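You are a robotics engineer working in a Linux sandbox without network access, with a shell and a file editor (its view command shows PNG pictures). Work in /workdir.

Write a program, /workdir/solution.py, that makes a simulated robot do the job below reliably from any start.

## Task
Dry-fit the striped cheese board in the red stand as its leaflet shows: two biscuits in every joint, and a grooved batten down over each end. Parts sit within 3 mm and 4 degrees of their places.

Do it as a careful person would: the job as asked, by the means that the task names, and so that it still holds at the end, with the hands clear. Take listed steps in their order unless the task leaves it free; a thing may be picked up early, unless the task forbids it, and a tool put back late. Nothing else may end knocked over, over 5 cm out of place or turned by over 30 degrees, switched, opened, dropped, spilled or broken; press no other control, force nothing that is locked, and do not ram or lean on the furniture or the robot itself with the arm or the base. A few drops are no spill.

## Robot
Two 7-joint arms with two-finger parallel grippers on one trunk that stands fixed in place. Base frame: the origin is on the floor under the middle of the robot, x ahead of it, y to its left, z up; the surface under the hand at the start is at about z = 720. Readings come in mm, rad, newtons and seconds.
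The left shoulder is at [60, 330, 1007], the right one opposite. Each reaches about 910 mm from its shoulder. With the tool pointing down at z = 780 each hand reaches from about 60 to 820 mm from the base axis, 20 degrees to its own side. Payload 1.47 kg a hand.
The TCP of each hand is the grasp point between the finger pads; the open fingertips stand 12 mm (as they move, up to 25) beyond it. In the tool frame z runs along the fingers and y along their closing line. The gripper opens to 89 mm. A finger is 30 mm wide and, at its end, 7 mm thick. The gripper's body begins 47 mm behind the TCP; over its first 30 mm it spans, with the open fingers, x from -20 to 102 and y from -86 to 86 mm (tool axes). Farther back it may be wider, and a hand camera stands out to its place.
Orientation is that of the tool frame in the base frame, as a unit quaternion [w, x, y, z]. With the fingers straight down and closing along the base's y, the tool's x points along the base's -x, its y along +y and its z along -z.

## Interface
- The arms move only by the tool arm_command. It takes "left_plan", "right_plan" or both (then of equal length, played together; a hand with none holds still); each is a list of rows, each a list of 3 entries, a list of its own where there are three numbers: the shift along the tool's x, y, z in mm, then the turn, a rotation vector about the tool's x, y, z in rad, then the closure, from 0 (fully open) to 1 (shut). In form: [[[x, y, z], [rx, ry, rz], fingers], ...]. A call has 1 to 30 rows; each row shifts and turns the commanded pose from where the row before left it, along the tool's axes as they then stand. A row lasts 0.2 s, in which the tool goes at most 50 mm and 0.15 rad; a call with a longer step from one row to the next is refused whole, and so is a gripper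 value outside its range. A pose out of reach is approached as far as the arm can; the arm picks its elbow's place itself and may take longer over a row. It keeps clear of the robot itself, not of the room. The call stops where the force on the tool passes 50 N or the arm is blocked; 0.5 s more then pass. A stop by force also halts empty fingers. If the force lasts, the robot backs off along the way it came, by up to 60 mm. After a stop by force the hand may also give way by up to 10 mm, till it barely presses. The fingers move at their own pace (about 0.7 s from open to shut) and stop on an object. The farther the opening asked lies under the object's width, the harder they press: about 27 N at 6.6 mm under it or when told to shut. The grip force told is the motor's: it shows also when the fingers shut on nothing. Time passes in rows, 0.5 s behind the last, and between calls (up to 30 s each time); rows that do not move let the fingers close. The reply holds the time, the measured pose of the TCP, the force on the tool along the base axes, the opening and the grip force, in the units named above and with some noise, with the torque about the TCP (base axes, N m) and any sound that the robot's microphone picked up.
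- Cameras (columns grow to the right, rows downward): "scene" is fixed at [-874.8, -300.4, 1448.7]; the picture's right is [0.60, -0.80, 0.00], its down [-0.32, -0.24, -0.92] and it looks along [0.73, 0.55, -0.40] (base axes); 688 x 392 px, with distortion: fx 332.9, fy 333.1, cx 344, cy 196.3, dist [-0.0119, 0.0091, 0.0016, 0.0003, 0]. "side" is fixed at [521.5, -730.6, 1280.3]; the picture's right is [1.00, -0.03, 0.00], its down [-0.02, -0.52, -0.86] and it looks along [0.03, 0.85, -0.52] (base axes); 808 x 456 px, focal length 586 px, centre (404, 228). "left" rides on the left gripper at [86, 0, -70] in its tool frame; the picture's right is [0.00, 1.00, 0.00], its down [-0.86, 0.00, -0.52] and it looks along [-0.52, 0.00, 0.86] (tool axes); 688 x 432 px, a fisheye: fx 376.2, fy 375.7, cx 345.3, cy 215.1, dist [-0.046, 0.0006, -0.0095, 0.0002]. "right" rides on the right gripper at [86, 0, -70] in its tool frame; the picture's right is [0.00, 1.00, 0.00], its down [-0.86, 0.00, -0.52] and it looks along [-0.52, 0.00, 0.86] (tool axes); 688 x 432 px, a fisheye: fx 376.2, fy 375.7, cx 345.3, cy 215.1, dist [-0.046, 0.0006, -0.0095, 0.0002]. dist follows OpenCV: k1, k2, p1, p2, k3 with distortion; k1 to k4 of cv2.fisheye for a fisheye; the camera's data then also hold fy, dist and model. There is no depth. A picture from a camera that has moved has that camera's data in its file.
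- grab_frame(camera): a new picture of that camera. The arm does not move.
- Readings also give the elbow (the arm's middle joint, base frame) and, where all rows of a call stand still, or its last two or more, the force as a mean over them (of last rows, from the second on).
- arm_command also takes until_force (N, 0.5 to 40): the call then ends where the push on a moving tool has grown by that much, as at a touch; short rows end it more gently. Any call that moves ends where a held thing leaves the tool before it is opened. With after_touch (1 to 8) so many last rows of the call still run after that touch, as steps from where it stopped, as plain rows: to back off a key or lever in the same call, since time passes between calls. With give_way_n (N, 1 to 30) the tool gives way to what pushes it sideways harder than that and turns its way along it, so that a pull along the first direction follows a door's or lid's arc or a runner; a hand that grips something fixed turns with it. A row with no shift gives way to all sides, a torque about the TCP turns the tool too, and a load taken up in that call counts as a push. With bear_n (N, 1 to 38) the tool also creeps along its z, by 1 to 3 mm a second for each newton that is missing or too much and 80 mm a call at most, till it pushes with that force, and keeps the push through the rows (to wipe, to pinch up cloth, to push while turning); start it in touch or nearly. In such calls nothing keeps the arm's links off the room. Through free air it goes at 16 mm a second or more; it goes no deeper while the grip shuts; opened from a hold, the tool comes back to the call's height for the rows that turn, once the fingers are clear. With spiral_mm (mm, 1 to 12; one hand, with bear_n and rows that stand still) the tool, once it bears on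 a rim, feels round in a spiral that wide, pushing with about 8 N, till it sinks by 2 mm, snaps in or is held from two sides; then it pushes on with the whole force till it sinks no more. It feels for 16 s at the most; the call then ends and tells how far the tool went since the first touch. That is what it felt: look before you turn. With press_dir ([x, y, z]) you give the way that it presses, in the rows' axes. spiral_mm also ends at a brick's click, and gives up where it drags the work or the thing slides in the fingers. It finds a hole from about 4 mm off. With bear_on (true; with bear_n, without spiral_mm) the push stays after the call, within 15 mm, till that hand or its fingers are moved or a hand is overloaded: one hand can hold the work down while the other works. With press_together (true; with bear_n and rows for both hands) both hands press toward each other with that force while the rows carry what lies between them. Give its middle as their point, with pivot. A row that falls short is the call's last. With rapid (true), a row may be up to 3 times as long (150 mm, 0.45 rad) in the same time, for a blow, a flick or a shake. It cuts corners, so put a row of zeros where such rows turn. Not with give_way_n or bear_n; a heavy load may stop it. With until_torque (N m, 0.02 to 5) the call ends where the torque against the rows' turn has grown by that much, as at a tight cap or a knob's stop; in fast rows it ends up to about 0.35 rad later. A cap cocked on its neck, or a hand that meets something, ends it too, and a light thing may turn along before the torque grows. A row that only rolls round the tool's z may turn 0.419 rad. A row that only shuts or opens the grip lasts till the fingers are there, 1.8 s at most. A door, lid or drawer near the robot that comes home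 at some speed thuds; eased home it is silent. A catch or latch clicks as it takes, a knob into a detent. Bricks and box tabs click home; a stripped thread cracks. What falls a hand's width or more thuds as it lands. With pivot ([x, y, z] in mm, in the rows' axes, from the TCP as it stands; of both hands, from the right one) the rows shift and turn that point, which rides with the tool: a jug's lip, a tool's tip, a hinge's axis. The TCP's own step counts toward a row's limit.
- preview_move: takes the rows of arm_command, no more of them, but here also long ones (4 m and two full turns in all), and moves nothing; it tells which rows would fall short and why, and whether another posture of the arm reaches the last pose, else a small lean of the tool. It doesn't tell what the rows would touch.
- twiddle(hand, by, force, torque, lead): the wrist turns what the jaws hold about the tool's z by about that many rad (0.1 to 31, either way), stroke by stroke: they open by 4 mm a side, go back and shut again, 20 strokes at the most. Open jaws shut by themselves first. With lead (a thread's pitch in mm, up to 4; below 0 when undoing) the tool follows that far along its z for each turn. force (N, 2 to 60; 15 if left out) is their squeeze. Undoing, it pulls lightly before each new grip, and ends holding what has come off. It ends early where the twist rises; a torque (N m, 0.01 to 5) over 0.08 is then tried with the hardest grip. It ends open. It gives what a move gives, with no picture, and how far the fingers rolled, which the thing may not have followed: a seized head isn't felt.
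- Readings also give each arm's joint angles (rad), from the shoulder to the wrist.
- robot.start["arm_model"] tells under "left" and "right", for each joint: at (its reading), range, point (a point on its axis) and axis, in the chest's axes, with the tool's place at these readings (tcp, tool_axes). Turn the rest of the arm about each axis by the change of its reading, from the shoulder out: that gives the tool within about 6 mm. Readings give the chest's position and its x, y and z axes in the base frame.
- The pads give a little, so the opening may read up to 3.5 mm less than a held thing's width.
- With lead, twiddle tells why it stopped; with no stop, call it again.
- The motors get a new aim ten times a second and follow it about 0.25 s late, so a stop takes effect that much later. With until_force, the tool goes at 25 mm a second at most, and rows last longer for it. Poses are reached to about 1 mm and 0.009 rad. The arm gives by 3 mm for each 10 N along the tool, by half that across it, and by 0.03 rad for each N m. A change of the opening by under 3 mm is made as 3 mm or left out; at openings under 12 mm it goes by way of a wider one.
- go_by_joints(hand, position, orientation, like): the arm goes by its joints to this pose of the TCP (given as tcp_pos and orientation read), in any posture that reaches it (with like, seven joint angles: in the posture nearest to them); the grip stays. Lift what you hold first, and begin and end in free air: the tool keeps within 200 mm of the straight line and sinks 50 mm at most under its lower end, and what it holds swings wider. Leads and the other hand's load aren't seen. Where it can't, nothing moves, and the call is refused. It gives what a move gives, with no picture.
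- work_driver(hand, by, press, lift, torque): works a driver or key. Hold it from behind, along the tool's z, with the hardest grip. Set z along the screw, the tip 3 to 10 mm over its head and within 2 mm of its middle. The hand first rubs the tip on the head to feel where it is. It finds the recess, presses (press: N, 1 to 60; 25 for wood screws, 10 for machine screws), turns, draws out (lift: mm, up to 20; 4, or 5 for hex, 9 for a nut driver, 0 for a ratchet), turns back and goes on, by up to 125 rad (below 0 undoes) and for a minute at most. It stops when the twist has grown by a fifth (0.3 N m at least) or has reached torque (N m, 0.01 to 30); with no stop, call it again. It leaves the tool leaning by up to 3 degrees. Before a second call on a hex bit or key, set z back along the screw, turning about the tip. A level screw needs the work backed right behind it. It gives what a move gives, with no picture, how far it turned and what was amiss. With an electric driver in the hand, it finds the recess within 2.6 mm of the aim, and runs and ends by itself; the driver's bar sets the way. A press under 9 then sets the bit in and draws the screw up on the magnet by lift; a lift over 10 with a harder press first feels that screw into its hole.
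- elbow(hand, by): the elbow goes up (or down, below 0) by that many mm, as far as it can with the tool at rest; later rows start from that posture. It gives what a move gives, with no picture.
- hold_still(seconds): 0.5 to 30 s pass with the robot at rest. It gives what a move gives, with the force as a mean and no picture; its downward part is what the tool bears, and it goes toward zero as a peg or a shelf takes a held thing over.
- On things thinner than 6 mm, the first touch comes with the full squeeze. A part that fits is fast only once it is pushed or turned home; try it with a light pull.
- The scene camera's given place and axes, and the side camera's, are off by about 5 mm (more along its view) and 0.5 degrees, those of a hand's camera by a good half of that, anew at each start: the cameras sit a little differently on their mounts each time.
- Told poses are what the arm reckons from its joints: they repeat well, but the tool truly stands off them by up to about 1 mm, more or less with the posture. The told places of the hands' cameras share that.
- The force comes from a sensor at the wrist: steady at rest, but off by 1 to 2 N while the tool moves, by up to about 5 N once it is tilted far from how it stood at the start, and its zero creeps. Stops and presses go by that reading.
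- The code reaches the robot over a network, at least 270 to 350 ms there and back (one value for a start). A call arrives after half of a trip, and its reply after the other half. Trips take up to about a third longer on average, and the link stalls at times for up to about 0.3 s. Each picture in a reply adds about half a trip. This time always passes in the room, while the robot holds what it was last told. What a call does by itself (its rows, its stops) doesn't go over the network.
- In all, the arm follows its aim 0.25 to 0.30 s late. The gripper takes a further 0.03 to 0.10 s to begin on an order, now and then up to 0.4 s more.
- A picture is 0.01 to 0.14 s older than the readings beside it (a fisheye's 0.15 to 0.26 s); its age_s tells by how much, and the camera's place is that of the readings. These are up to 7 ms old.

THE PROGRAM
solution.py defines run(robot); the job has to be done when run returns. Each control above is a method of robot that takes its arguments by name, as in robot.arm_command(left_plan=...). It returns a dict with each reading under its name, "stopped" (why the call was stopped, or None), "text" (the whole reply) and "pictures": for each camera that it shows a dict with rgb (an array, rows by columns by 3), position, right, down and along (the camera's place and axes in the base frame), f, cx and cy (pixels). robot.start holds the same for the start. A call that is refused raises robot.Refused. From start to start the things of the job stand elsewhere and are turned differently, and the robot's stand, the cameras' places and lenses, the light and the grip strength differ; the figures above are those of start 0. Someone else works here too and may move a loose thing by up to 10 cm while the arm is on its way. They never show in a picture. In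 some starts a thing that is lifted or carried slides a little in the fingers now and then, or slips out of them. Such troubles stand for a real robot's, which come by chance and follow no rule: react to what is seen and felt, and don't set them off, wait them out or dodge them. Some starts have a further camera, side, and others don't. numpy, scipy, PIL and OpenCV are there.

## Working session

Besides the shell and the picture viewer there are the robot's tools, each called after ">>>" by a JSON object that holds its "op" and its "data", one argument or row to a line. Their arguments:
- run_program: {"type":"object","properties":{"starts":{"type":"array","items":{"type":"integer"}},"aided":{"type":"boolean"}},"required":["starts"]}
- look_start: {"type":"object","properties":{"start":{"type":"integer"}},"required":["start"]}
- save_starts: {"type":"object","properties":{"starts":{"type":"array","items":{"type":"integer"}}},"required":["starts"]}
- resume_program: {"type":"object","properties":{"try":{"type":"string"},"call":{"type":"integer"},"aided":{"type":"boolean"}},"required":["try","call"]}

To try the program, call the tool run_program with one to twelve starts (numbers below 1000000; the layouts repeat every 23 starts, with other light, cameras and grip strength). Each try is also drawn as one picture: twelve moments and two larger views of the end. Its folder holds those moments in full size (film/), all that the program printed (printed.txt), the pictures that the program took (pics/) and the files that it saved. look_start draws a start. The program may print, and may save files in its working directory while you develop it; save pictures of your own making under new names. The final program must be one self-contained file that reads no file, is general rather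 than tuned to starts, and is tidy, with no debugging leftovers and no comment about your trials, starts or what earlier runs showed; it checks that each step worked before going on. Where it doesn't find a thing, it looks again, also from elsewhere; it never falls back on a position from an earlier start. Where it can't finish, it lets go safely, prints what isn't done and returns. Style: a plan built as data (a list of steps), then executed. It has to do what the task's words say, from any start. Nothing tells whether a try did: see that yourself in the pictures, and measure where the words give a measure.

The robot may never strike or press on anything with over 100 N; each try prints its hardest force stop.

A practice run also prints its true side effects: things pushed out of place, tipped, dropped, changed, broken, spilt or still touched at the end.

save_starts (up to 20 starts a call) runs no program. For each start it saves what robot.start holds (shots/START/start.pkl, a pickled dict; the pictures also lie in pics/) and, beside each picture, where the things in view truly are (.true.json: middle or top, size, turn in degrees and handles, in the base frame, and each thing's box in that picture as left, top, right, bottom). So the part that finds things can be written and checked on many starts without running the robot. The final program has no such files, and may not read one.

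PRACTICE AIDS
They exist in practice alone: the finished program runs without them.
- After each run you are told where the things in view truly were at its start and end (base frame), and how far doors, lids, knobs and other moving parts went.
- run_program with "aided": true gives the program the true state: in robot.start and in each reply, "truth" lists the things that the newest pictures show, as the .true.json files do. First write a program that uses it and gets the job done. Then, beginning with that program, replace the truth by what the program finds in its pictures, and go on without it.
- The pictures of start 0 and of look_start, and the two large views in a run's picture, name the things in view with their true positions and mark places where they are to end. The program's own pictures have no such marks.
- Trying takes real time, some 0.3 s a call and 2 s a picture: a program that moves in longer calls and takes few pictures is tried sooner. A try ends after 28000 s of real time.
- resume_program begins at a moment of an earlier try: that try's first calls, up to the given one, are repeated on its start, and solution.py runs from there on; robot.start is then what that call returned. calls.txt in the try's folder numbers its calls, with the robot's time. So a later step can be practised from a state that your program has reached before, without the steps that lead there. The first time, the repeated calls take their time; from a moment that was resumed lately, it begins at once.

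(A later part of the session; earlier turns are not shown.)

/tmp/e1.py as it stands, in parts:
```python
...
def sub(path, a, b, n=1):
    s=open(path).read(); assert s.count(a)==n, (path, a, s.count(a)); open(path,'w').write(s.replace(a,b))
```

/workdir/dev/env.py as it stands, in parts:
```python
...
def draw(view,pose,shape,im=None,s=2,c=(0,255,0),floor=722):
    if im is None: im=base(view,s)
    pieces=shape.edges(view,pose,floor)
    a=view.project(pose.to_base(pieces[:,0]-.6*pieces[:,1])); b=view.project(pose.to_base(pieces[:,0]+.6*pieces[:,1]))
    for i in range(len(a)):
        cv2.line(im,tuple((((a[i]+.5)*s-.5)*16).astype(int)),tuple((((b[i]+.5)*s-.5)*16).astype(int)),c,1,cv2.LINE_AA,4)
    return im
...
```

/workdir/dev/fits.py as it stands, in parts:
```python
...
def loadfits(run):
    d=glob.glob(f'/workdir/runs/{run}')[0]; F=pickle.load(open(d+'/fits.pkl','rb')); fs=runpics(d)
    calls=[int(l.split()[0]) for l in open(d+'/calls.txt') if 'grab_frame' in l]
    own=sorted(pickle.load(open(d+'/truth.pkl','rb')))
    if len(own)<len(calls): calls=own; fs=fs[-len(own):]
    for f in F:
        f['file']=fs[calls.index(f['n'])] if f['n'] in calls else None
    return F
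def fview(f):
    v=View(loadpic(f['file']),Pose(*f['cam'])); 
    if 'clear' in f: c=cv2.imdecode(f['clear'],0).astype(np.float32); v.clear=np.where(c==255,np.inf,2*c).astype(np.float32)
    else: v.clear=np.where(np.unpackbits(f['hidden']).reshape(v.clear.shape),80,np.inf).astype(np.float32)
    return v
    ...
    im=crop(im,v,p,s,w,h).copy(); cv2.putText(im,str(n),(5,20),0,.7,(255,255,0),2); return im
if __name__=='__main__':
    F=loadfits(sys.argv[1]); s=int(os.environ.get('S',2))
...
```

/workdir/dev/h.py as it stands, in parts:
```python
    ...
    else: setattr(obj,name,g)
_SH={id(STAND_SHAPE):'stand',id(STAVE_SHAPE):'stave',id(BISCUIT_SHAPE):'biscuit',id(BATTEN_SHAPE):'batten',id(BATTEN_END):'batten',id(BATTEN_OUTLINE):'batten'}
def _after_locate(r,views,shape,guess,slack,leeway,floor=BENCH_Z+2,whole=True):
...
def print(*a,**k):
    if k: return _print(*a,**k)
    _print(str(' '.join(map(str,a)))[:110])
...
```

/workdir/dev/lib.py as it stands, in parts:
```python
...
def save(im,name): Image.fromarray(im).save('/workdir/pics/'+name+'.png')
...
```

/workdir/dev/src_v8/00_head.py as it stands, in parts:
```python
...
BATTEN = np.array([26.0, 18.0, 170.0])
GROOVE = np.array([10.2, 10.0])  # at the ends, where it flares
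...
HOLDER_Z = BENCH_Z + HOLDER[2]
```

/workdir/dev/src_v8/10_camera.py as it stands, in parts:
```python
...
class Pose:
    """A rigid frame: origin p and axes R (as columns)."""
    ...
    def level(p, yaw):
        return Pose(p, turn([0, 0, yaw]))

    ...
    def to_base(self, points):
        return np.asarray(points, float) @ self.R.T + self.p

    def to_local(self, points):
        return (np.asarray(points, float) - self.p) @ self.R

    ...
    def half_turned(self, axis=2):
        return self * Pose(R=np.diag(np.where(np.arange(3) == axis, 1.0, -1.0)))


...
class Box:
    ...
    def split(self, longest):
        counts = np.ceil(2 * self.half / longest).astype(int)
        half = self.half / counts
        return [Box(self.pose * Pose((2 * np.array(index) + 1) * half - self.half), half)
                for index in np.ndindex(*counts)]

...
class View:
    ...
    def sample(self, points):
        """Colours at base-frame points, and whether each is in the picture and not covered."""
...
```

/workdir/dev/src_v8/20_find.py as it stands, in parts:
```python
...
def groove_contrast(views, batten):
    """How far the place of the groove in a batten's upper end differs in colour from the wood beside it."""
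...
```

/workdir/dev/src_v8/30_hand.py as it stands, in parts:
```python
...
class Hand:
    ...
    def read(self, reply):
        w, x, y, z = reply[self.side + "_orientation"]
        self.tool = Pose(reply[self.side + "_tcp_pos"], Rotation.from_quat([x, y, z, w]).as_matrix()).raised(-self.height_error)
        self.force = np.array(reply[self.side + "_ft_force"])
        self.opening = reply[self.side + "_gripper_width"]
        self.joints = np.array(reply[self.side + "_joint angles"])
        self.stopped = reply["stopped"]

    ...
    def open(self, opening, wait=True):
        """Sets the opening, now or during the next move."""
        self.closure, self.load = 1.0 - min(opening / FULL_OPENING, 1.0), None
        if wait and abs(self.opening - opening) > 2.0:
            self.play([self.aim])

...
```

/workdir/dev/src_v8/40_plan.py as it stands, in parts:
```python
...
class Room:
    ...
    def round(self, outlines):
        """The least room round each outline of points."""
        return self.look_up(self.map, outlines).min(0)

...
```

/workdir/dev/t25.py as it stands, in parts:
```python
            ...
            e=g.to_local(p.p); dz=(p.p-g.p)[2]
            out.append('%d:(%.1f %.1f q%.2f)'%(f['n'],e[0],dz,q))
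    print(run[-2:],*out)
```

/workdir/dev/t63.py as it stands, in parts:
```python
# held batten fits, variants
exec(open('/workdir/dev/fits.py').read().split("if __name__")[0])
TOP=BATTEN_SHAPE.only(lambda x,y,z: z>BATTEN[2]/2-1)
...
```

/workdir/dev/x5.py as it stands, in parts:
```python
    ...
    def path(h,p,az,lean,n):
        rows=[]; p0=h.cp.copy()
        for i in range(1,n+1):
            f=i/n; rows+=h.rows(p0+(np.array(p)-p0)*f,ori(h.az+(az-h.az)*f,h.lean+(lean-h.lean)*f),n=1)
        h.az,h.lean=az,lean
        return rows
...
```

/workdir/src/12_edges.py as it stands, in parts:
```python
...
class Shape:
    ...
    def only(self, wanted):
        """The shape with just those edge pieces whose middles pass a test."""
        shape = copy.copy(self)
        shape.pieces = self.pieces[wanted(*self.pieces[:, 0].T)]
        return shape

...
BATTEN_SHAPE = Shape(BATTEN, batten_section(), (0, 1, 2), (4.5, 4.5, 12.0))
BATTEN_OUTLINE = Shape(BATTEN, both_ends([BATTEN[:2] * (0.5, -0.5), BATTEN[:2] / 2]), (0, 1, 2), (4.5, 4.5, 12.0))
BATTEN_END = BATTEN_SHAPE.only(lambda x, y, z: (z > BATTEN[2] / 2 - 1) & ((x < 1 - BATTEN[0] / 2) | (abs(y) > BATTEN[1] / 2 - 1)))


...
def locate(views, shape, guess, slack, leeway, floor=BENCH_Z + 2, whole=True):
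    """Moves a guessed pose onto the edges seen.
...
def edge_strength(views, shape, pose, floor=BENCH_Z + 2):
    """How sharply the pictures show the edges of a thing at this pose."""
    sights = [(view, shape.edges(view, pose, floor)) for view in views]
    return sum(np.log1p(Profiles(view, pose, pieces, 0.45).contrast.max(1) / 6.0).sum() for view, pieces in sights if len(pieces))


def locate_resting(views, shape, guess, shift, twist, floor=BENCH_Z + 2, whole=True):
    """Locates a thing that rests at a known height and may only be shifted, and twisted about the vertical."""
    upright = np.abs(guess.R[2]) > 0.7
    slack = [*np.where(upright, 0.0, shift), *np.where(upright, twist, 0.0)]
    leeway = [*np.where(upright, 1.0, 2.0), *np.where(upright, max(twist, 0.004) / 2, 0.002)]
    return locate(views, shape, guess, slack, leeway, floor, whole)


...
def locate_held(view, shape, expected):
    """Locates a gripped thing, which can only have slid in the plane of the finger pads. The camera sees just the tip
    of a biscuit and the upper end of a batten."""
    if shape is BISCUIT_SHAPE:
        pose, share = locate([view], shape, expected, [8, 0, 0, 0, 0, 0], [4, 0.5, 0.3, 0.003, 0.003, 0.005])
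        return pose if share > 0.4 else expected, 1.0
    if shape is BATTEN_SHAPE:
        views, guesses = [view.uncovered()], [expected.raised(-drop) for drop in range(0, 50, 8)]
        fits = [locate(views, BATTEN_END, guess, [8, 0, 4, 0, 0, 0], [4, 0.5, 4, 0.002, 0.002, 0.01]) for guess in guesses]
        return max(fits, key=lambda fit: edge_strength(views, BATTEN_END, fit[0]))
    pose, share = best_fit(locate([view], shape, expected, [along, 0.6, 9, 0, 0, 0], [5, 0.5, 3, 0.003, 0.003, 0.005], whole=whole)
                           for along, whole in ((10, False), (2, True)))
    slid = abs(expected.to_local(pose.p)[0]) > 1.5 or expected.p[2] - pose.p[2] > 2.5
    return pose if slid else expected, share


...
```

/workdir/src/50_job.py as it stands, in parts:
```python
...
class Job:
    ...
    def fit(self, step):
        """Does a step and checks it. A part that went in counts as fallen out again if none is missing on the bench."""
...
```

```bash
cd /workdir; cat > /tmp/p.py <<'E'
exec(open('/tmp/e1.py').read())
sub('/workdir/src/12_edges.py','''BATTEN_END = BATTEN_SHAPE.only(lambda x, y, z: (z > BATTEN[2] / 2 - 1) & ((x < 1 - BATTEN[0] / 2) | (abs(y) > BATTEN[1] / 2 - 1)))
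''','''BATTEN_END = BATTEN_SHAPE.only(lambda x, y, z: z > BATTEN[2] / 2 - 1)
BATTEN_RIM = BATTEN_END.only(lambda x, y, z: (x < 1 - BATTEN[0] / 2) | (abs(y) > BATTEN[1] / 2 - 1))  # the sharp edges
''')
sub('/workdir/src/12_edges.py','''        fits = [locate(views, BATTEN_END, guess, [8, 0, 4, 0, 0, 0], [4, 0.5, 4, 0.002, 0.002, 0.01]) for guess in guesses]
        return max(fits, key=lambda fit: edge_strength(views, BATTEN_END, fit[0]))
''','''        poses = [locate(views, BATTEN_END, guess, [8, 0, 4, 0, 0, 0], [4, 0.5, 4, 0.002, 0.002, 0.01])[0] for guess in guesses]
        pose = max(poses, key=lambda pose: edge_strength(views, BATTEN_END, pose))
        return locate(views, BATTEN_RIM, pose, np.zeros(6), [1, 0.5, 1, 0.002, 0.002, 0.01])
''')
sub('/workdir/dev/h.py',"id(BATTEN_END):'batten',","id(BATTEN_END):'batten',id(BATTEN_RIM):'batten',")
E
python3 /tmp/p.py; sed -n 1,149p src/20_find.py; python3 - <<'E'
exec(open('/workdir/dev/fits.py').read().split("if __name__")[0])
F=loadfits('032_start65')
ims=[]
for n in (348,368,400,415):
    fs=[f for f in F if f['n']==n and f['shape']=='batten']
    v=fview(fs[0]); 
    im=draw(v,Pose.level([609.7,0,805],0),BATTEN_SHAPE,None,s=2,floor=0)
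    print(n,[(f['pose'][0].round(0).tolist(),round(np.degrees(Pose(*f['pose']).yaw)),round(edge_strength([v],BATTEN_SHAPE,Pose(*f['pose']))),round(float(f['q']),2)) for f in fs])
    ims.append(im[:,480:900])
save(hst(ims),'a')
E
```

```text
# ---------------------------------------------------------------- finding things on the bench

FARTHEST_X = 865.0  # that a hand can get a part from; the leaflet with its drawings stands beyond
ALL_YAWS = np.radians(np.arange(0.0, 180.0, 3.0))


def chroma(colours):
    """Redness and blueness, free of brightness."""
    logs = np.log(np.asarray(colours) + 6.0)
    return np.stack([logs[..., 0] - logs[..., 1], logs[..., 2] - logs[..., 1]], -1)


class PlanView:
    """The bench as seen from straight above, resampled from one picture at chosen heights."""

    PITCH = 2.0
    X = np.arange(440.0, 960.0, PITCH)
    Y = np.arange(-620.0, 660.0, PITCH)

    def __init__(self, view):
        self.view = view
        colours, seen = self.at(BENCH_Z)
        tints = chroma(colours)
        near = seen & ((self.X > 500) & (self.X < 840))[:, None] & (np.abs(self.Y) < 400)
        green = near & (tints.sum(-1) < np.percentile(tints.sum(-1)[near], 60)) & (tints[..., 0] < 0.05)
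        green &= np.linalg.norm(tints - np.median(tints[green], axis=0), axis=-1) < 0.1
        self.bench = np.median(colours[green], axis=0)

    def at(self, z):
        colours, seen = self.view.sample(self.grid(z))
        return cv2.GaussianBlur(colours, (0, 0), 0.6), seen

    def tints(self, z):
        """Redness, blueness and brightness against the bench, and where they are seen."""
        colours, seen = self.at(z)
        shift = chroma(colours) - chroma(self.bench)
        return shift[..., 0], shift[..., 1], colours.sum(-1) / self.bench.sum(), seen

    @classmethod
    def grid(cls, z):
        x, y = np.meshgrid(cls.X, cls.Y, indexing="ij")
        return np.stack([x, y, np.full_like(x, z)], -1)

    @classmethod
    def place(cls, row, column):
        return np.array([cls.X[0] + row * cls.PITCH, cls.Y[0] + column * cls.PITCH])


def ramp(value, low, high):
    return np.clip((value - low) / (high - low), 0.0, 1.0)


# How much a colour, given as redness, blueness and brightness against the bench, looks like each material.
MATERIALS = {
    "maple": lambda r, b, v: ramp(v, 1.04, 1.2) * ramp(r, 0.38, 0.3),
    "cherry": lambda r, b, v: ramp(r, 0.25, 0.33) * ramp(b, -0.14, -0.21) * ramp(v, 0.4, 0.55),
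    "walnut": lambda r, b, v: ramp(r, 0.22, 0.3) * ramp(r, 0.72, 0.6) * ramp(b, -0.26, -0.18) * ramp(v, 1.1, 0.95),
    "red": lambda r, b, v: ramp(r, 0.5, 0.65) * ramp(b, -0.2, -0.1),
    "blue": lambda r, b, v: ramp(b, 0.15, 0.28) * ramp(v, 1.0, 0.85) * ramp(r, 0.25, 0.15),
    "beech": lambda r, b, v: ramp(r - b, 0.1, 0.35),
    "oak": lambda r, b, v: ramp(r, 0.18, 0.26) * ramp(b, -0.08, -0.16),
    "not bench": lambda r, b, v: np.maximum(ramp(np.hypot(r, b), 0.06, 0.12), ramp(v, 1.15, 1.27)),
}


def material_map(plans, material, z):
    """How far the pictures that see a place at this height agree on the material there."""
    total, count = 0.0, 0.0
    for plan in plans:
        *tints, seen = plan.tints(z)
        total, count = total + MATERIALS[material](*tints) * seen, count + seen
    return (total / np.maximum(count, 1)).astype(np.float32)


def column_map(plans, material, heights):
    """Where the material may stand through all of these heights: no picture shows anything else there."""
    column, count = 1.0, 0
    for plan, z in itertools.product(plans, heights):
        *tints, seen = plan.tints(z)
        column, count = np.minimum(column, np.where(seen, MATERIALS[material](*tints), 1.0)), count + seen
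    return (column * (count >= len(heights))).astype(np.float32)


def find_bars(image, length, width, count, yaws, least=0.3):
    """The best separate places (score, xy, yaw) of a bar of this size in a plan image."""
    flank = 7.0
    half = int((math.hypot(length, width) / 2 + flank) / PlanView.PITCH) + 1
    x, y = np.mgrid[-half:half + 1, -half:half + 1] * PlanView.PITCH
    scores = []
    for yaw in yaws:
        along, across = np.abs(x * math.cos(yaw) + y * math.sin(yaw)), np.abs(y * math.cos(yaw) - x * math.sin(yaw))
        outside = np.maximum(along - length / 2, across - width / 2)
        core, rim = ramp(outside, 0.5, -1.5), ramp(outside, 0.5, 2.5) * (outside < flank)
        kernel = (core / core.sum() - rim / rim.sum()).astype(np.float32)
        scores.append(cv2.filter2D(image, -1, kernel, borderType=cv2.BORDER_CONSTANT))
    best, which = np.max(scores, axis=0) * (PlanView.X < FARTHEST_X)[:, None], np.argmax(scores, axis=0)
    bars = []
    while len(bars) < count and best.max() > least:
        cell = np.unravel_index(best.argmax(), best.shape)
        xy, yaw = PlanView.place(*cell), yaws[which[cell]]
        bars.append((float(best[cell]), xy, yaw))
        local = Pose.level([*xy, 0], yaw).to_local(PlanView.grid(0.0))
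        best[(np.abs(local[..., 0]) < 0.75 * length + 8) & (np.abs(local[..., 1]) < width + 6)] = 0
    return bars


# Lines along the faces that have slots or a groove. The outer two run beside the recess.
SLOT_LINES = np.array([[[end * SLOT_OFFSET + x, y, STAVE[2] / 2] for end in (1, -1) for x in np.linspace(-20, 20, 12)]
                       for y in (-5.5, -1.2, 0, 1.2, 5.5)])
GROOVE_LINES = np.array([[[BATTEN[0] / 2 - 1, y, z] for z in np.linspace(-70, 70, 24)] for y in (-7, -3, 0, 3, 7)])


def recess_contrasts(views, pose, lines):
    """For each picture that shows this face of a part: how much darker it is where its recess would be."""
    for view in views:
        colours, seen = view.sample(pose.to_base(lines))
        if seen.all(0).sum() >= 8 and unit(pose.to_local(view.camera.p)) @ unit(lines.mean((0, 1))) > 0.18:
            level = colours[:, seen.all(0)].sum(-1).mean(1)
            yield 1.0 - level[1:4].min() / level[[0, 4]].min()


def groove_contrast(views, batten):
    """How far the place of the groove in a batten's upper end differs in colour from the wood beside it."""
    patch = np.array([[x, y, BATTEN[2] / 2] for x in (-2, 0, 2) for y in (-2, 0, 2)])
    total = 0.0
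    for view in views:
        colours, seen = view.sample(batten.to_base([patch + [(BATTEN[0] - GROOVE[0]) / 2, 0, 0], patch - [2, 0, 0]]))
        total += seen.all() * np.abs(np.diff(np.log(colours.mean(1) + 6.0), axis=0)).sum()
    return total


def locate_standing_batten(views, middle, shift):
    """Locates a batten that stands near a place, turned any way."""
    fits = [locate_resting(views, BATTEN_SHAPE, Pose.level(middle, yaw), shift, 0.3, HOLDER_Z + 2) for yaw in 2 * ALL_YAWS[::5]]
    pose, share = max(fits, key=lambda fit: edge_strength(views, BATTEN_SHAPE, fit[0], HOLDER_Z + 2))
    return max((pose, pose.half_turned()), key=lambda way: groove_contrast(views, way)), share


class Survey:
    """What a few pictures from above show on the bench."""

    def __init__(self, views):
        self.views, self.plans = views, [PlanView(view) for view in views]
        self.bare = np.zeros((len(PlanView.X), len(PlanView.Y)), bool)
        for plan in self.plans:
            *tints, seen = plan.tints(BENCH_Z)
            self.bare |= seen & (MATERIALS["not bench"](*tints) < 0.5)

    def bare_share(self, box, near, far):
348 [([612.0, -0.0, 805.0], -1, 112, 1.0), ([614.0, 3.0, 806.0], 13, 81, 0.31), ([614.0, -4.0, 805.0], 52, 94, 0.25), ([608.0, -2.0, 805.0], 96, 83, 0.38), ([612.0, 5.0, 805.0], 131, 92, 0.48), ([615.0, -2.0, 808.0], 170, 117, 0.44), ([616.0, -0.0, 805.0], 178, 123, 0.75), ([615.0, 3.0, 807.0], -165, 108, 0.19), ([609.0, 3.0, 807.0], -105, 72, 0.5), ([608.0, 2.0, 805.0], -96, 85, 0.5), ([614.0, 4.0, 807.0], -49, 96, 0.57), ([609.0, -5.0, 809.0], -24, 85, 0.44)]
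368 [([610.0, -1.0, 803.0], -1, 106, 1.0), ([610.0, 2.0, 807.0], 14, 80, 0.19), ([609.0, -5.0, 807.0], 50, 91, 0.25), ([604.0, -3.0, 805.0], 95, 78, 0.56), ([608.0, 5.0, 806.0], 131, 91, 0.44), ([612.0, -2.0, 807.0], 176, 117, 0.75), ([613.0, -1.0, 806.0], 177, 118, 0.69), ([611.0, 2.0, 809.0], -165, 103, 0.38), ([618.0, 0.0, 804.0], -108, 69, 0.45), ([603.0, 2.0, 807.0], -97, 87, 0.44), ([601.0, 5.0, 810.0], -44, 83, 0.62), ([611.0, -3.0, 808.0], -12, 79, 0.44)]
400 [([608.0, -0.0, 805.0], 0, 106, 1.0), ([609.0, 3.0, 806.0], 13, 78, 0.38), ([612.0, -4.0, 806.0], 53, 83, 0.25), ([605.0, -2.0, 803.0], 96, 79, 0.5), ([611.0, 5.0, 806.0], 127, 86, 0.5), ([612.0, -1.0, 807.0], 176, 116, 0.38), ([613.0, -1.0, 807.0], 177, 115, 0.25), ([611.0, 3.0, 806.0], -165, 94, 0.25), ([608.0, -6.0, 806.0], -129, 82, 0.31), ([604.0, 2.0, 806.0], -96, 78, 0.38), ([611.0, -1.0, 806.0], -75, 80, 0.6), ([604.0, -5.0, 807.0], -24, 78, 0.25)]
415 [([609.0, -0.0, 804.0], 0, 105, 1.0), ([611.0, 3.0, 807.0], 15, 78, 0.25), ([614.0, -4.0, 805.0], 55, 85, 0.38), ([605.0, -2.0, 804.0], 97, 77, 0.6), ([609.0, 6.0, 805.0], 131, 89, 0.55), ([612.0, -1.0, 808.0], 176, 117, 0.44), ([613.0, 0.0, 806.0], 180, 115, 0.38), ([610.0, 3.0, 806.0], -166, 95, 0.31), ([609.0, -5.0, 806.0], -130, 86, 0.25), ([605.0, 2.0, 804.0], -95, 78, 0.44), ([610.0, -1.0, 807.0], -73, 83, 0.57), ([606.0, -4.0, 807.0], -18, 78, 0.38)]
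```

View /workdir/pics/a.png

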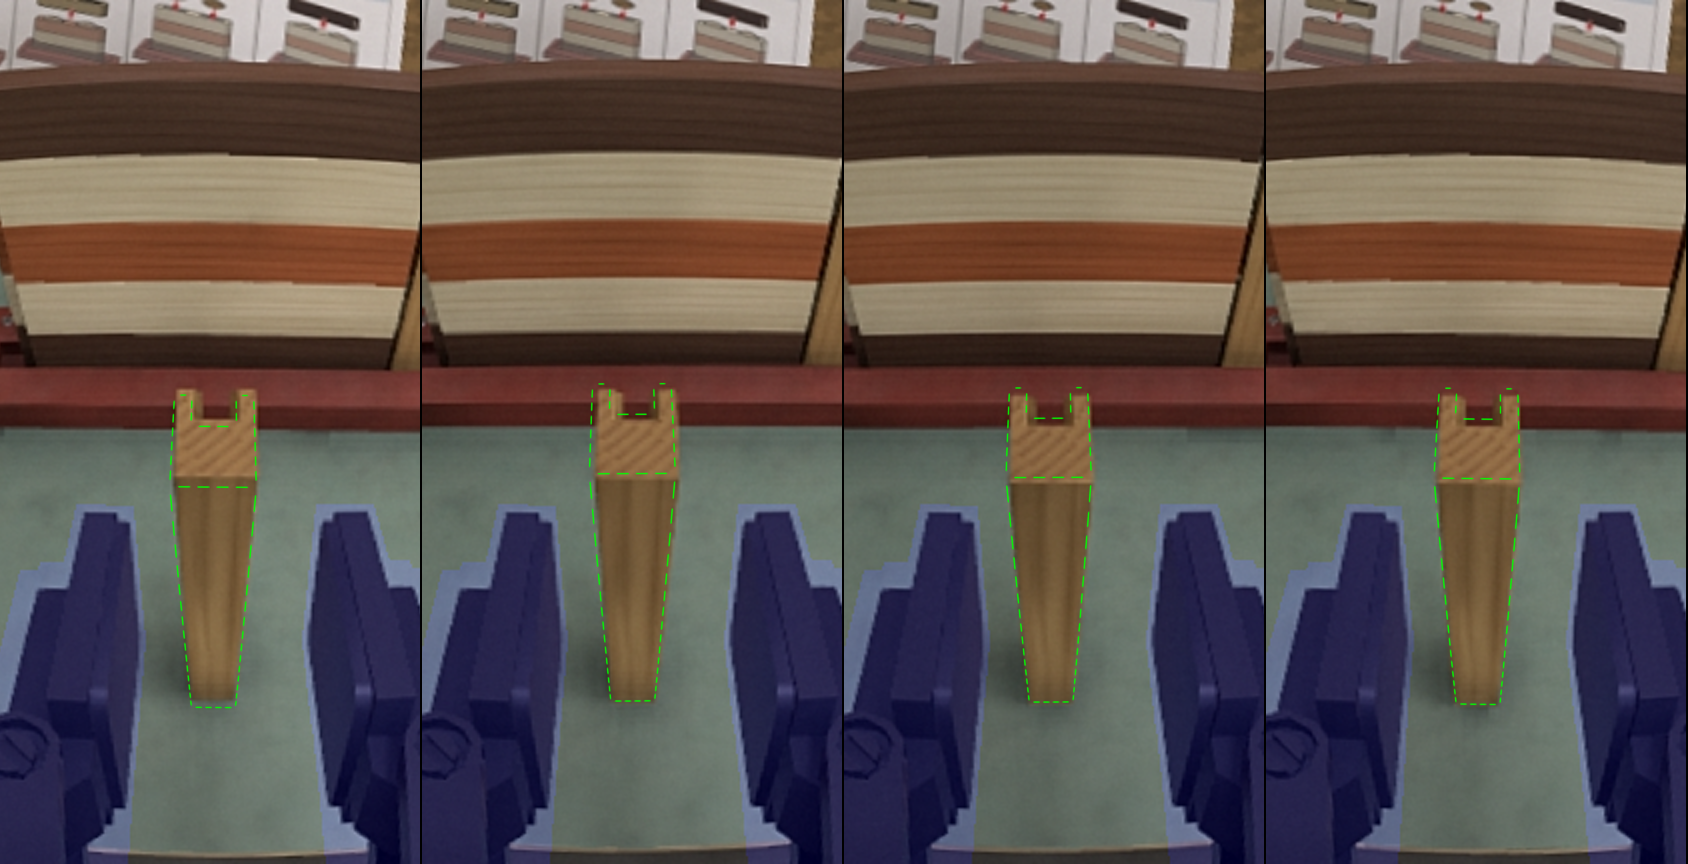

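```bash
cd /workdir; cat > dev/t64.py <<'E'
# standing batten fits: refit after choosing the way round
exec(open('/workdir/dev/fits.py').read().split("if __name__")[0])
for d in sys.argv[1:]:
  for run in sorted(glob.glob('/workdir/runs/'+d)):
    run=os.path.basename(run)
    try: F=loadfits(run)
    except Exception as ex: continue
    G={}
    for f in F:
        if f['shape']=='batten' and abs(f['slack'][5]-.3)<1e-6 and f['file']: G.setdefault(f['n'],[]).append(f)
    for n,fs in G.items():
        v=fview(fs[0]); mid=fs[0]['guess'][0]
        f=max(fs,key=lambda f:edge_strength([v],BATTEN_SHAPE,Pose(*f['pose']),HOLDER_Z+2)); p=Pose(*f['pose'])
        w=max((p,p.half_turned()),key=lambda way:groove_contrast([v],way))
        r,q=locate_resting([v],BATTEN_SHAPE,Pose.level([*w.p[:2],mid[2]],w.yaw),4.0,0.06,HOLDER_Z+2)
        dd=w.to_local(r.p)
        flag=np.linalg.norm(dd[:2])>0.8 or q<f['q']-.12 or q<.7 or w is not p
        if flag: print(run,n,'flip' if w is not p else '    ',w.p.round(1),'%.1f q%.2f ->'%(np.degrees(w.yaw),f['q']),r.p.round(1),'%.1f q%.2f'%(np.degrees(r.yaw),q),flush=True)
        else: print('ok')
E
(python3 dev/t64.py '030_*' '031_*' > /tmp/a.txt & python3 dev/t64.py '032_*' '029_*' '028_*' > /tmp/b.txt; wait); cat /tmp/a.txt /tmp/b.txt | grep -c ok; cat /tmp/a.txt /tmp/b.txt | grep -v ok | sed -E 's/_start/_/; s/ +/ /g'
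```

```text
119
030_47 290 [ 799.4 -360. 809.3] 90.3 q0.75 -> [ 799.5 -358.4 809.4] 90.3 q0.62
031_58 269 [ 729.7 -310.3 809.8] 89.4 q1.00 -> [ 729.7 -310.3 810.4] 89.0 q0.88
031_61 253 flip [ 730.3 -210.7 807.8] 90.7 q0.73 -> [ 730.3 -210.7 810.9] 90.4 q1.00
032_65 274 flip [609.5 -70.9 801.9] 91.2 q0.75 -> [609.5 -72.2 805.7] 90.6 q1.00
032_65 316 flip [609.9 0.4 801. ] 29.6 q0.86 -> [608.6 -0.3 804.5] 30.2 q1.00
032_65 368 [613. -1.3 805.7] 177.0 q0.69 -> [613. -1.3 805.7] 177.0 q0.69
032_65 383 [612.1 -0.9 806.8] 177.6 q0.62 -> [611.7 -0.8 807.3] 177.4 q0.62
032_65 400 [612.5 -0.6 807. ] 177.0 q0.25 -> [612.2 -0.7 807.3] 176.5 q0.31
032_65 415 [613.2 0.2 806.3] 179.5 q0.38 -> [612.2 -0.4 807.1] 176.6 q0.31
032_66 520 [561.4 48.4 804.9] -0.2 q0.62 -> [561.4 48.4 804.9] -0.2 q0.62
032_68 474 [ 799.4 -360.8 808.8] 90.4 q0.94 -> [ 799.9 -360.6 811.4] 90.4 q0.75
```

```bash
cd /workdir; python3 - <<'E'
s=open('/workdir/dev/t64.py').read()
a=s.index("        w=max((p,")
s=s[:a]+'''        R=[locate_resting([v],BATTEN_SHAPE,Pose.level([*w.p[:2],mid[2]],w.yaw),4.0,0.06,HOLDER_Z+2) for w in (p,p.half_turned())]
        g=[groove_contrast([v],r) for r,q in R]; k=int(np.argmax(g))
        if k or g[k]-g[1-k]<.5 or R[k][1]<R[1-k][1]+.05 or R[k][1]<.7: print(run,n,k,*['%s %.1f q%.2f g%.2f |'%(r.p.round(1),np.degrees(r.yaw),q,gg) for (r,q),gg in zip(R,g)],flush=True)
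        else: print('ok')
'''
open('/workdir/dev/t64.py','w').write(s)
E
(python3 dev/t64.py '030_*' '031_*' > /tmp/a.txt & python3 dev/t64.py '032_*' '029_*' '028_*' > /tmp/b.txt; wait); cat /tmp/a.txt /tmp/b.txt | grep -c ok; cat /tmp/a.txt /tmp/b.txt | grep -v ok | sed -E 's/_start/_/; s/ +/ /g'
```

```text
53
030_25 264 0 [ 729.8 -210.5 809.2] 90.1 q0.96 g0.58 | [ 729.7 -211.3 808. ] -89.5 q0.68 g0.13 |
030_25 299 0 [569.8 28.9 804.6] 60.5 q1.00 g0.63 | [569.5 28. 806.2] -119.2 q0.81 g0.27 |
030_27 240 0 [ 730.1 -210.8 811.2] 89.7 q1.00 g0.61 | [ 730. -210.5 807.4] -90.1 q0.72 g0.12 |
030_29 268 0 [ 730.1 -310. 810.1] 89.0 q1.00 g0.57 | [ 730. -311.1 810.5] -91.1 q0.50 g0.32 |
030_29 371 0 [570.6 8.3 805.8] -119.3 q1.00 g0.53 | [571.3 9.3 805.2] 61.1 q0.75 g0.18 |
030_29 400 0 [571.8 2.8 804.4] -0.1 q0.75 g0.54 | [570.6 2.8 805.3] -180.0 q0.75 g0.29 |
030_35 252 0 [ 729.3 -310.5 810.2] 89.0 q1.00 g0.56 | [ 729.3 -311.4 810.5] -91.1 q0.75 g0.30 |
030_35 288 0 [571.2 2.8 804.1] -120.2 q0.75 g0.49 | [571.6 3.6 804.9] 60.3 q0.62 g0.24 |
030_39 307 0 [571.4 29.1 803.6] 60.1 q1.00 g0.60 | [570.9 28.3 805.3] -119.9 q0.75 g0.13 |
030_44 257 0 [ 729.6 -260.6 812.2] 89.7 q0.94 g0.56 | [ 729.6 -261.7 811.4] -89.9 q0.75 g0.22 |
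030_44 291 0 [565.6 1.3 805.2] -119.6 q0.75 g0.54 | [566.2 2.2 804.3] 60.2 q0.75 g0.27 |
030_45 255 0 [ 729.8 -361. 811.5] 88.5 q0.94 g0.61 | [ 729.7 -362. 811.6] -91.3 q0.75 g0.26 |
030_47 265 0 [ 730.1 -360.6 811.2] 88.7 q0.88 g0.63 | [ 730. -361.4 810.9] -90.7 q0.75 g0.32 |
030_47 290 0 [ 799.5 -358.4 809.4] 90.3 q0.62 g1.60 | [ 799.5 -362. 810. ] -89.8 q0.50 g0.37 |
030_47 302 0 [570.5 -17.8 806.9] -120.6 q0.75 g0.54 | [571.1 -16.7 804.8] 59.9 q0.62 g0.22 |
030_48 286 0 [571. 29.5 804.4] 30.9 q1.00 g0.59 | [570.1 29. 805.6] -148.9 q0.75 g0.32 |
030_50 285 0 [569.1 28.7 804.1] 59.9 q1.00 g0.61 | [568.6 27.9 805. ] -119.8 q0.75 g0.23 |
031_51 251 0 [ 730.3 -260.1 809.3] 88.5 q1.00 g0.54 | [ 730.2 -261.3 811.2] -91.4 q0.75 g0.26 |
031_51 253 0 [ 730.2 -260.1 808.9] 88.6 q1.00 g0.56 | [ 730.2 -261.2 811.3] -90.5 q0.69 g0.35 |
031_51 287 0 [590.8 -1.3 803.7] 29.7 q1.00 g0.55 | [590.1 -1.7 805.9] -150.2 q0.62 g0.14 |
031_52 265 0 [ 729.6 -310.8 810. ] 89.4 q0.88 g0.58 | [ 729.6 -312. 810.7] -90.4 q0.62 g0.26 |
031_52 286 0 [ 710.7 -228.3 804. ] 89.4 q1.00 g0.59 | [ 710.7 -229.4 804.4] -89.9 q0.75 g0.23 |
031_52 320 0 [569.7 -19.4 804.3] -120.0 q0.75 g0.51 | [570.2 -18.4 805.4] 60.6 q0.75 g0.22 |
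031_54 374 0 [ 729.6 -310.4 810.4] 89.4 q0.94 g0.55 | [ 729.6 -311.3 810.5] -90.2 q0.75 g0.27 |
031_55 245 0 [ 729.5 -310.6 810.2] 88.9 q0.88 g0.56 | [ 729.5 -311.7 809.7] -90.8 q0.50 g0.25 |
031_55 287 0 [570.6 0.6 806.2] -119.8 q1.00 g0.53 | [571.2 1.5 804.7] 60.1 q0.81 g0.10 |
031_56 267 0 [ 730.4 -311.1 811. ] 89.8 q0.75 g0.58 | [ 730.4 -312.4 811.7] -89.7 q0.75 g0.33 |
031_56 301 0 [568.2 -0.2 804.7] -119.8 q0.88 g0.51 | [568.9 0.9 805.2] 60.1 q0.75 g0.15 |
031_57 340 0 [ 563.2 -168. 803.5] 0.4 q0.88 g0.57 | [ 561.9 -168. 804.3] -179.6 q0.75 g0.19 |
031_57 376 0 [ 561.2 -170.2 804.3] 0.6 q0.75 g0.58 | [ 559.9 -170.2 805.1] -179.2 q0.75 g0.21 |
031_57 446 0 [ 567.7 -168.3 801.9] 0.2 q1.00 g0.57 | [ 566.3 -168.3 805. ] -179.3 q0.75 g0.21 |
031_58 269 0 [ 729.7 -310.3 810.4] 89.0 q0.88 g0.58 | [ 729.7 -311.3 810.5] -90.6 q0.81 g0.32 |
031_58 303 0 [571.2 1.9 805.5] -119.9 q1.00 g0.49 | [571.6 2.7 804.5] 60.6 q0.75 g0.17 |
031_59 434 0 [ 730. -260.9 810. ] 89.6 q1.00 g0.60 | [ 729.9 -261.8 811. ] -89.9 q0.75 g0.32 |
031_59 466 0 [571. 1.8 804.6] -120.0 q0.75 g0.52 | [571.6 2.7 804.4] 60.0 q0.75 g0.22 |
031_60 250 0 [ 730. -310. 809.9] 89.6 q1.00 g0.56 | [ 730. -310.8 810.4] -89.7 q0.69 g0.29 |
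031_60 286 0 [571.2 21.2 805.8] -120.8 q1.00 g0.47 | [572. 22.4 806.9] 60.0 q0.75 g0.21 |
031_61 253 1 [ 730.3 -210.7 807.9] -89.3 q0.73 g0.12 | [ 730.3 -210.7 810.9] 90.4 q1.00 g0.58 |
031_61 301 0 [567.9 28.2 803.4] 59.9 q1.00 g0.59 | [567.7 27.8 804.3] -120.2 q0.50 g0.09 |
032_54 277 0 [ 729.8 -310.2 810.1] 88.3 q0.88 g0.54 | [ 729.7 -311.2 810.7] -90.9 q0.81 g0.37 |
032_54 311 0 [570.4 -29.1 803.9] -119.8 q0.75 g0.50 | [571. -28. 804.5] 60.3 q0.75 g0.24 |
032_63 264 0 [ 729.4 -260.6 809.5] 89.1 q0.88 g0.56 | [ 729.4 -261.8 809.3] -90.6 q0.50 g0.29 |
032_63 297 0 [570.1 0.8 805.1] -119.2 q0.75 g0.51 | [570.6 1.7 804.4] 60.7 q0.75 g0.20 |
032_64 331 0 [568.9 -0.4 804.4] -119.6 q0.88 g0.48 | [569.4 0.4 804.7] 60.1 q0.75 g0.19 |
032_65 274 1 [609.5 -70.9 801.9] -88.8 q0.75 g0.10 | [609.5 -72.2 805.7] 90.6 q1.00 g0.74 |
032_65 316 1 [610.4 0.6 800.3] -150.4 q0.86 g0.17 | [608.6 -0.3 804.5] 30.2 q1.00 g0.83 |
032_65 348 0 [616.2 -0.2 804.9] 178.3 q0.75 g1.80 | [612. -0.3 804.9] -0.7 q1.00 g1.53 |
032_65 356 0 [613.2 0.6 806.6] 0.7 q0.75 g0.61 | [612.1 0.6 805.9] -179.1 q0.75 g0.19 |
032_65 368 0 [613. -1.3 805.7] 177.0 q0.69 g1.75 | [609.7 -0.9 803.1] -1.0 q1.00 g1.66 |
032_65 383 0 [611.7 -0.8 807.3] 177.4 q0.62 g1.69 | [609.7 -0.8 802.9] -0.8 q1.00 g1.59 |
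032_65 389 0 [609.5 -1.1 804.9] -0.4 q1.00 g0.61 | [608.4 -1.1 804.8] 179.9 q0.75 g0.43 |
032_65 400 1 [612.2 -0.7 807.3] 176.5 q0.31 g1.79 | [608. -0.2 804.8] -0.0 q1.00 g1.82 |
032_65 415 1 [612.2 -0.4 807.1] 176.6 q0.31 g1.83 | [608.9 -0. 803.7] -0.3 q1.00 g1.84 |
032_65 525 1 [613. 49.3 804. ] -0.8 q1.00 g1.41 | [618.3 49.3 803.7] 178.0 q0.69 g1.43 |
032_65 763 1 [612.8 50.7 804.8] -0.3 q1.00 g1.49 | [618.8 50.3 803.4] 179.3 q0.69 g1.57 |
032_66 286 0 [ 729.6 -260.6 809.3] 88.9 q1.00 g0.54 | [ 729.5 -261.2 810.5] -91.1 q0.50 g0.27 |
032_66 318 0 [568.8 21.1 804.8] -120.0 q0.75 g0.47 | [569.4 22.1 805.2] 59.9 q0.75 g0.33 |
032_66 392 0 [561.3 -2.5 804.1] -0.6 q0.88 g0.55 | [560.3 -2.5 804.1] 179.4 q0.75 g0.34 |
032_66 458 0 [559.3 -2.2 803.9] -0.5 q1.00 g0.54 | [558.5 -2.2 804.8] 179.5 q0.75 g0.39 |
032_66 520 0 [561.4 48.4 804.9] -0.2 q0.62 g0.55 | [560.3 48.4 805.5] 180.0 q0.75 g0.34 |
032_66 590 0 [559.1 49.2 804.7] -0.4 q0.88 g0.53 | [558.1 49.3 805.8] 179.3 q0.75 g0.42 |
032_66 656 0 [561.7 -2.2 803.5] -0.0 q1.00 g0.55 | [560.7 -2.2 804.4] 179.8 q0.75 g0.28 |
032_66 771 0 [573.8 -20.9 804.9] 0.7 q0.88 g0.52 | [572.5 -20.9 806. ] -179.4 q0.62 g0.39 |
032_67 262 0 [ 729. -258.9 810.2] 89.8 q0.75 g0.59 | [ 729. -260.2 810.6] -89.7 q0.62 g0.19 |
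032_67 296 0 [570.7 -0.5 805.1] -120.1 q1.00 g0.52 | [571.2 0.4 805.1] 59.8 q0.75 g0.21 |
032_68 379 0 [ 729.7 -360.3 810.7] 90.4 q0.75 g0.73 | [ 729.7 -361.4 811.7] -88.3 q0.62 g0.38 |
032_68 495 0 [619. -75.6 804.7] -152.4 q0.75 g0.73 | [620. -75.1 804.5] 28.1 q0.62 g0.48 |
032_68 507 0 [571.8 1.2 805. ] -89.5 q0.88 g0.54 | [571.8 2.2 804.5] 90.5 q0.75 g0.19 |
032_69 309 0 [ 729.9 -260.5 810.4] 89.4 q0.88 g0.57 | [ 730. -261.7 811.6] -90.4 q0.75 g0.35 |
032_69 343 0 [570.6 -0.1 805.1] -119.6 q1.00 g0.52 | [571.1 0.8 805. ] 60.2 q0.75 g0.15 |
032_70 259 0 [ 729.7 -361.3 810.6] 87.4 q0.88 g0.59 | [ 730.2 -362.2 811.1] -89.4 q0.75 g0.33 |
032_70 293 0 [570.4 3.6 803.9] -119.7 q0.75 g0.49 | [571. 4.6 804.7] 60.4 q0.62 g0.28 |
032_71 277 0 [568.1 28.9 804.2] 60.2 q1.00 g0.64 | [567.6 28. 804.7] -119.9 q0.75 g0.26 |
032_72 264 0 [ 730. -410.1 811.1] 89.3 q0.94 g0.56 | [ 729.9 -411.6 812.2] -90.6 q0.75 g0.27 |
029_35 28 0 [570.4 -9.6 806.8] -119.5 q1.00 g0.49 | [570.9 -8.8 805. ] 61.0 q0.75 g0.16 |
029_35 79 0 [567.1 39.2 804.6] -0.8 q0.88 g0.59 | [566.2 39.3 805.2] 178.7 q0.75 g0.34 |
028_35 28 0 [570. -9.6 806.3] -119.5 q0.88 g0.50 | [570.5 -8.6 805.7] 61.0 q0.75 g0.14 |
```

```bash
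cd /workdir; cat > /tmp/p.py <<'E'
exec(open('/tmp/e1.py').read())
sub('/workdir/src/20_find.py','''    """How far the place of the groove in a batten's upper end differs in colour from the wood beside it."""
    patch = np.array([[x, y, BATTEN[2] / 2] for x in (-2, 0, 2) for y in (-2, 0, 2)])
    total = 0.0
    for view in views:
        colours, seen = view.sample(batten.to_base([patch + [(BATTEN[0] - GROOVE[0]) / 2, 0, 0], patch - [2, 0, 0]]))
        total += seen.all() * np.abs(np.diff(np.log(colours.mean(1) + 6.0), axis=0)).sum()
    return total
''','''    """How much more a batten's upper end differs in colour from its rim at the place of the groove than behind it."""
    patch = np.array([[x, y, BATTEN[2] / 2] for x in (-2, 0, 2) for y in (-2, 2)])
    patches = [patch + [(BATTEN[0] - GROOVE[0]) / 2, 0, 0], patch - [5, 0, 0], patch * [2, 3.3, 1]]
    total = 0.0
    for view in views:
        colours, seen = view.sample(batten.to_base(patches))
        groove, behind, rim = np.log(colours.mean(1) + 6.0)
        total += seen.all() * (np.abs(groove - rim).sum() - np.abs(behind - rim).sum())
    return total
''')
sub('/workdir/src/20_find.py','''    pose, share = max(fits, key=lambda fit: edge_strength(views, BATTEN_SHAPE, fit[0], HOLDER_Z + 2))
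    return max((pose, pose.half_turned()), key=lambda way: groove_contrast(views, way)), share
''','''    pose = max((pose for pose, _ in fits), key=lambda pose: edge_strength(views, BATTEN_SHAPE, pose, HOLDER_Z + 2))
    fits = [locate_resting(views, BATTEN_SHAPE, Pose.level([*pose.p[:2], middle[2]], pose.yaw + half_turn), 4.0, 0.06, HOLDER_Z + 2)
            for half_turn in (0.0, math.pi)]
    return max(fits, key=lambda fit: groove_contrast(views, fit[0]) + fit[1])
''')
E
python3 /tmp/p.py; grep -n groove_contrast src/*.py; sed -i 's/if k or g\[k\]-g\[1-k\]<.5 or R\[k\]\[1\]<R\[1-k\]\[1\]+.05 or R\[k\]\[1\]<.7/if k or g[k]-g[1-k]<.5/' dev/t64.py
(python3 dev/t64.py '030_*' '031_*' > /tmp/a.txt & python3 dev/t64.py '032_*' '029_*' '028_*' > /tmp/b.txt; wait); cat /tmp/a.txt /tmp/b.txt | grep -c ok; cat /tmp/a.txt /tmp/b.txt | grep -v ok | sed -E 's/_start/_/; s/ +/ /g'; cat dev/t32.py dev/t49.py | cut -c1-200; cat src/22_stray.py | sed -n 100,134p
```

```text
src/20_find.py:122:def groove_contrast(views, batten):
src/20_find.py:140:    return max(fits, key=lambda fit: groove_contrast(views, fit[0]) + fit[1])
119
031_61 253 1 [ 730.3 -210.7 807.9] -89.3 q0.73 g-0.30 | [ 730.3 -210.7 810.9] 90.4 q1.00 g0.55 |
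032_57 472 0 [ 730.3 -410.7 810.5] 90.7 q0.80 g0.00 | [ 730.2 -411.2 811.1] -89.4 q0.43 g0.00 |
032_57 497 0 [ 730.1 -411. 811.5] 91.1 q1.00 g0.00 | [ 725.8 -412.5 810.8] -91.3 q0.67 g0.00 |
032_65 274 1 [609.5 -70.9 801.9] -88.8 q0.75 g-0.46 | [609.5 -72.2 805.7] 90.6 q1.00 g0.68 |
032_65 316 1 [610.4 0.6 800.3] -150.4 q0.86 g-0.47 | [608.6 -0.3 804.5] 30.2 q1.00 g0.78 |
032_65 348 1 [616.2 -0.2 804.9] 178.3 q0.75 g-1.20 | [612. -0.3 804.9] -0.7 q1.00 g1.55 |
032_65 368 1 [613. -1.3 805.7] 177.0 q0.69 g-1.24 | [609.7 -0.9 803.1] -1.0 q1.00 g1.57 |
032_65 383 1 [611.7 -0.8 807.3] 177.4 q0.62 g-1.18 | [609.7 -0.8 802.9] -0.8 q1.00 g1.60 |
032_65 400 1 [612.2 -0.7 807.3] 176.5 q0.31 g-1.32 | [608. -0.2 804.8] -0.0 q1.00 g1.85 |
032_65 415 1 [612.2 -0.4 807.1] 176.6 q0.31 g-1.29 | [608.9 -0. 803.7] -0.3 q1.00 g1.81 |
032_72 266 0 [ 730. -410.7 811.8] 90.5 q0.80 g0.00 | [ 730.2 -412.2 810.6] -89.5 q0.71 g0.00 |
# offline Job.survey on recorded pictures
__name__='x'
exec(open('/workdir/dev/t28.py').read().split('steps=leaflet_steps')[0])
def gcalls(run): return [int(l.split()[0]) for l in open('/workdir/runs/'+run+'/calls.txt') if 'grab_frame' in l]
class FR: start=pickle.load(open('/workdir/shots/0/start.pkl','rb'))
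Q=[]
_r=Survey.refined
def rr(s,shape,g):
    p,q=_r(s,shape,g); Q.append(round(float(q),2)); return p,q
Survey.refined=rr
def survey(j,V):
    it=itertools.cycle([V[i:i+2] for i in range(0,len(V),2)])
    j.overview=lambda hand,st:[v.behind([p.box for p in j.board()]) for v in next(it)]
    Q.clear(); j.survey()
def rep(j): return [(p.kind.name[:3],p.pose.p.round().tolist(),p.pose.R[2].round(2).tolist()) for p in j.loose if p.fallen]
if sys.argv[1]=='first':
    for d in sorted(glob.glob('/workdir/runs/009_*')+glob.glob('/workdir/runs/016_*'))[int(sys.argv[2])::2]:
        run=os.path.basename(d)
        try: V=views_of(run,gcalls(run)[:4])
        except Exception as e: print(run,'skip',e); continue
        j=Job(FR); survey(j,V); print(d[-7:],len(j.loose),Q,rep(j))
else:
  for run,lo,hi,n in (('018_start1',29,40,0),('018_start2',29,40,0),('018_start6',44,55,0),('018_start4',86,108,1),('016_start33',297,314,14),('016_start29',476,493,11)):
    G=gcalls(run); j=Job(FR); survey(j,views_of(run,G[:4]))
    for s in j.steps[:n]: j.fitted[s]=s.part; j.put_in[s]=None
    t=time.time(); survey(j,views_of(run,[c for c in G if lo<=c<=hi])); print(run,len(j.loose),Q,rep(j),[k.name for k in j.missing()],'%.0fs'%(time.time()-t))
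__name__='x'
exec(open('/workdir/dev/t32.py').read().split("if sys.argv[1]=='first'")[0])
_r2=recess_contrasts; C=[]
def rc(V,p,l):
    r=list(_r2(V,p,l)); C.append([round(float(x),2) for x in r]); return iter(r)
recess_contrasts=rc
for d in sorted(glob.glob('/workdir/runs/009_*')+glob.glob('/workdir/runs/016_*'))[int(sys.argv[1])::2]:
    run=os.path.basename(d)
    try: V=views_of(run,gcalls(run)[:4])
    except Exception as e: continue
    j=Job(FR); C.clear(); survey(j,V); print(d[-7:],len(j.loose),[(p.kind.name[:2],c) for p,c in zip(j.loose,C) if p.kind.wood=='walnut'],rep(j))

    def level_fits(self, shape, rough):
        """The poses near a rough one in which a part lies squarely on the bench, the rack or the stand."""
        along = shape.half == shape.half.max()
        for z, roll in itertools.product(BENCH_Z + np.array([0.0, RACK[2], STAND[2]]), (0, math.pi / 2)):
            pose = laid_level(shape, rough * Pose(R=turn(along * roll)), z)
            if abs(pose.p[2] - rough.p[2]) < 8.0:
                yield squared(locate_resting(self.views, shape, pose, 5.0, 0.06, z + 1.0)[0], pose.p[2])

    def sharpened(self, shape, rough):
        """A rough pose moved onto the edges in the pictures."""
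        def merit(pose):
            sunk = self.sunk(pose.to_base(faces_of(shape)[0])[None]).item()
            return mean_edge_strength(self.views, shape, pose) * self.likeness(shape, pose) / (1 + (sunk / 4.0) ** 2)

        rolls = (0, 22, -22, 45, -45, 67, -67, 90) if shape is BATTEN_OUTLINE else (0, 25, -25, 50, -50)
        fits = [(pose, merit(pose)) for pose in (rough, *rolled_fits(self.views, shape, rough, rolls, 4.0, 3.0))]
        return best_fit(fits + [(pose, 1.1 * merit(pose)) for pose in self.level_fits(shape, best_fit(fits)[0])])[0]


def laid_level(shape, pose, z):
    """A part's pose if it lay squarely on a top at this height."""
    return squared(pose, z + shape.half[np.abs(pose.R[2]).argmax()])


def right_way_round(views, part):
    """Of the poses with the same outline, the one that has the part's slots or groove where the pictures show them."""
    marked = {GROOVED_BATTEN: (GROOVE_LINES, 2), BOTTOM_STAVE: (SLOT_LINES, 0), TOP_STAVE: (SLOT_LINES * [1, 1, -1], 0)}
    if part.kind not in marked:
        return part.pose
    lines, axis = marked[part.kind]
    return max((part.pose, part.pose.half_turned(axis)),
               key=lambda way: sum(contrast - 0.1 for contrast in recess_contrasts(views, way, lines)))
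```

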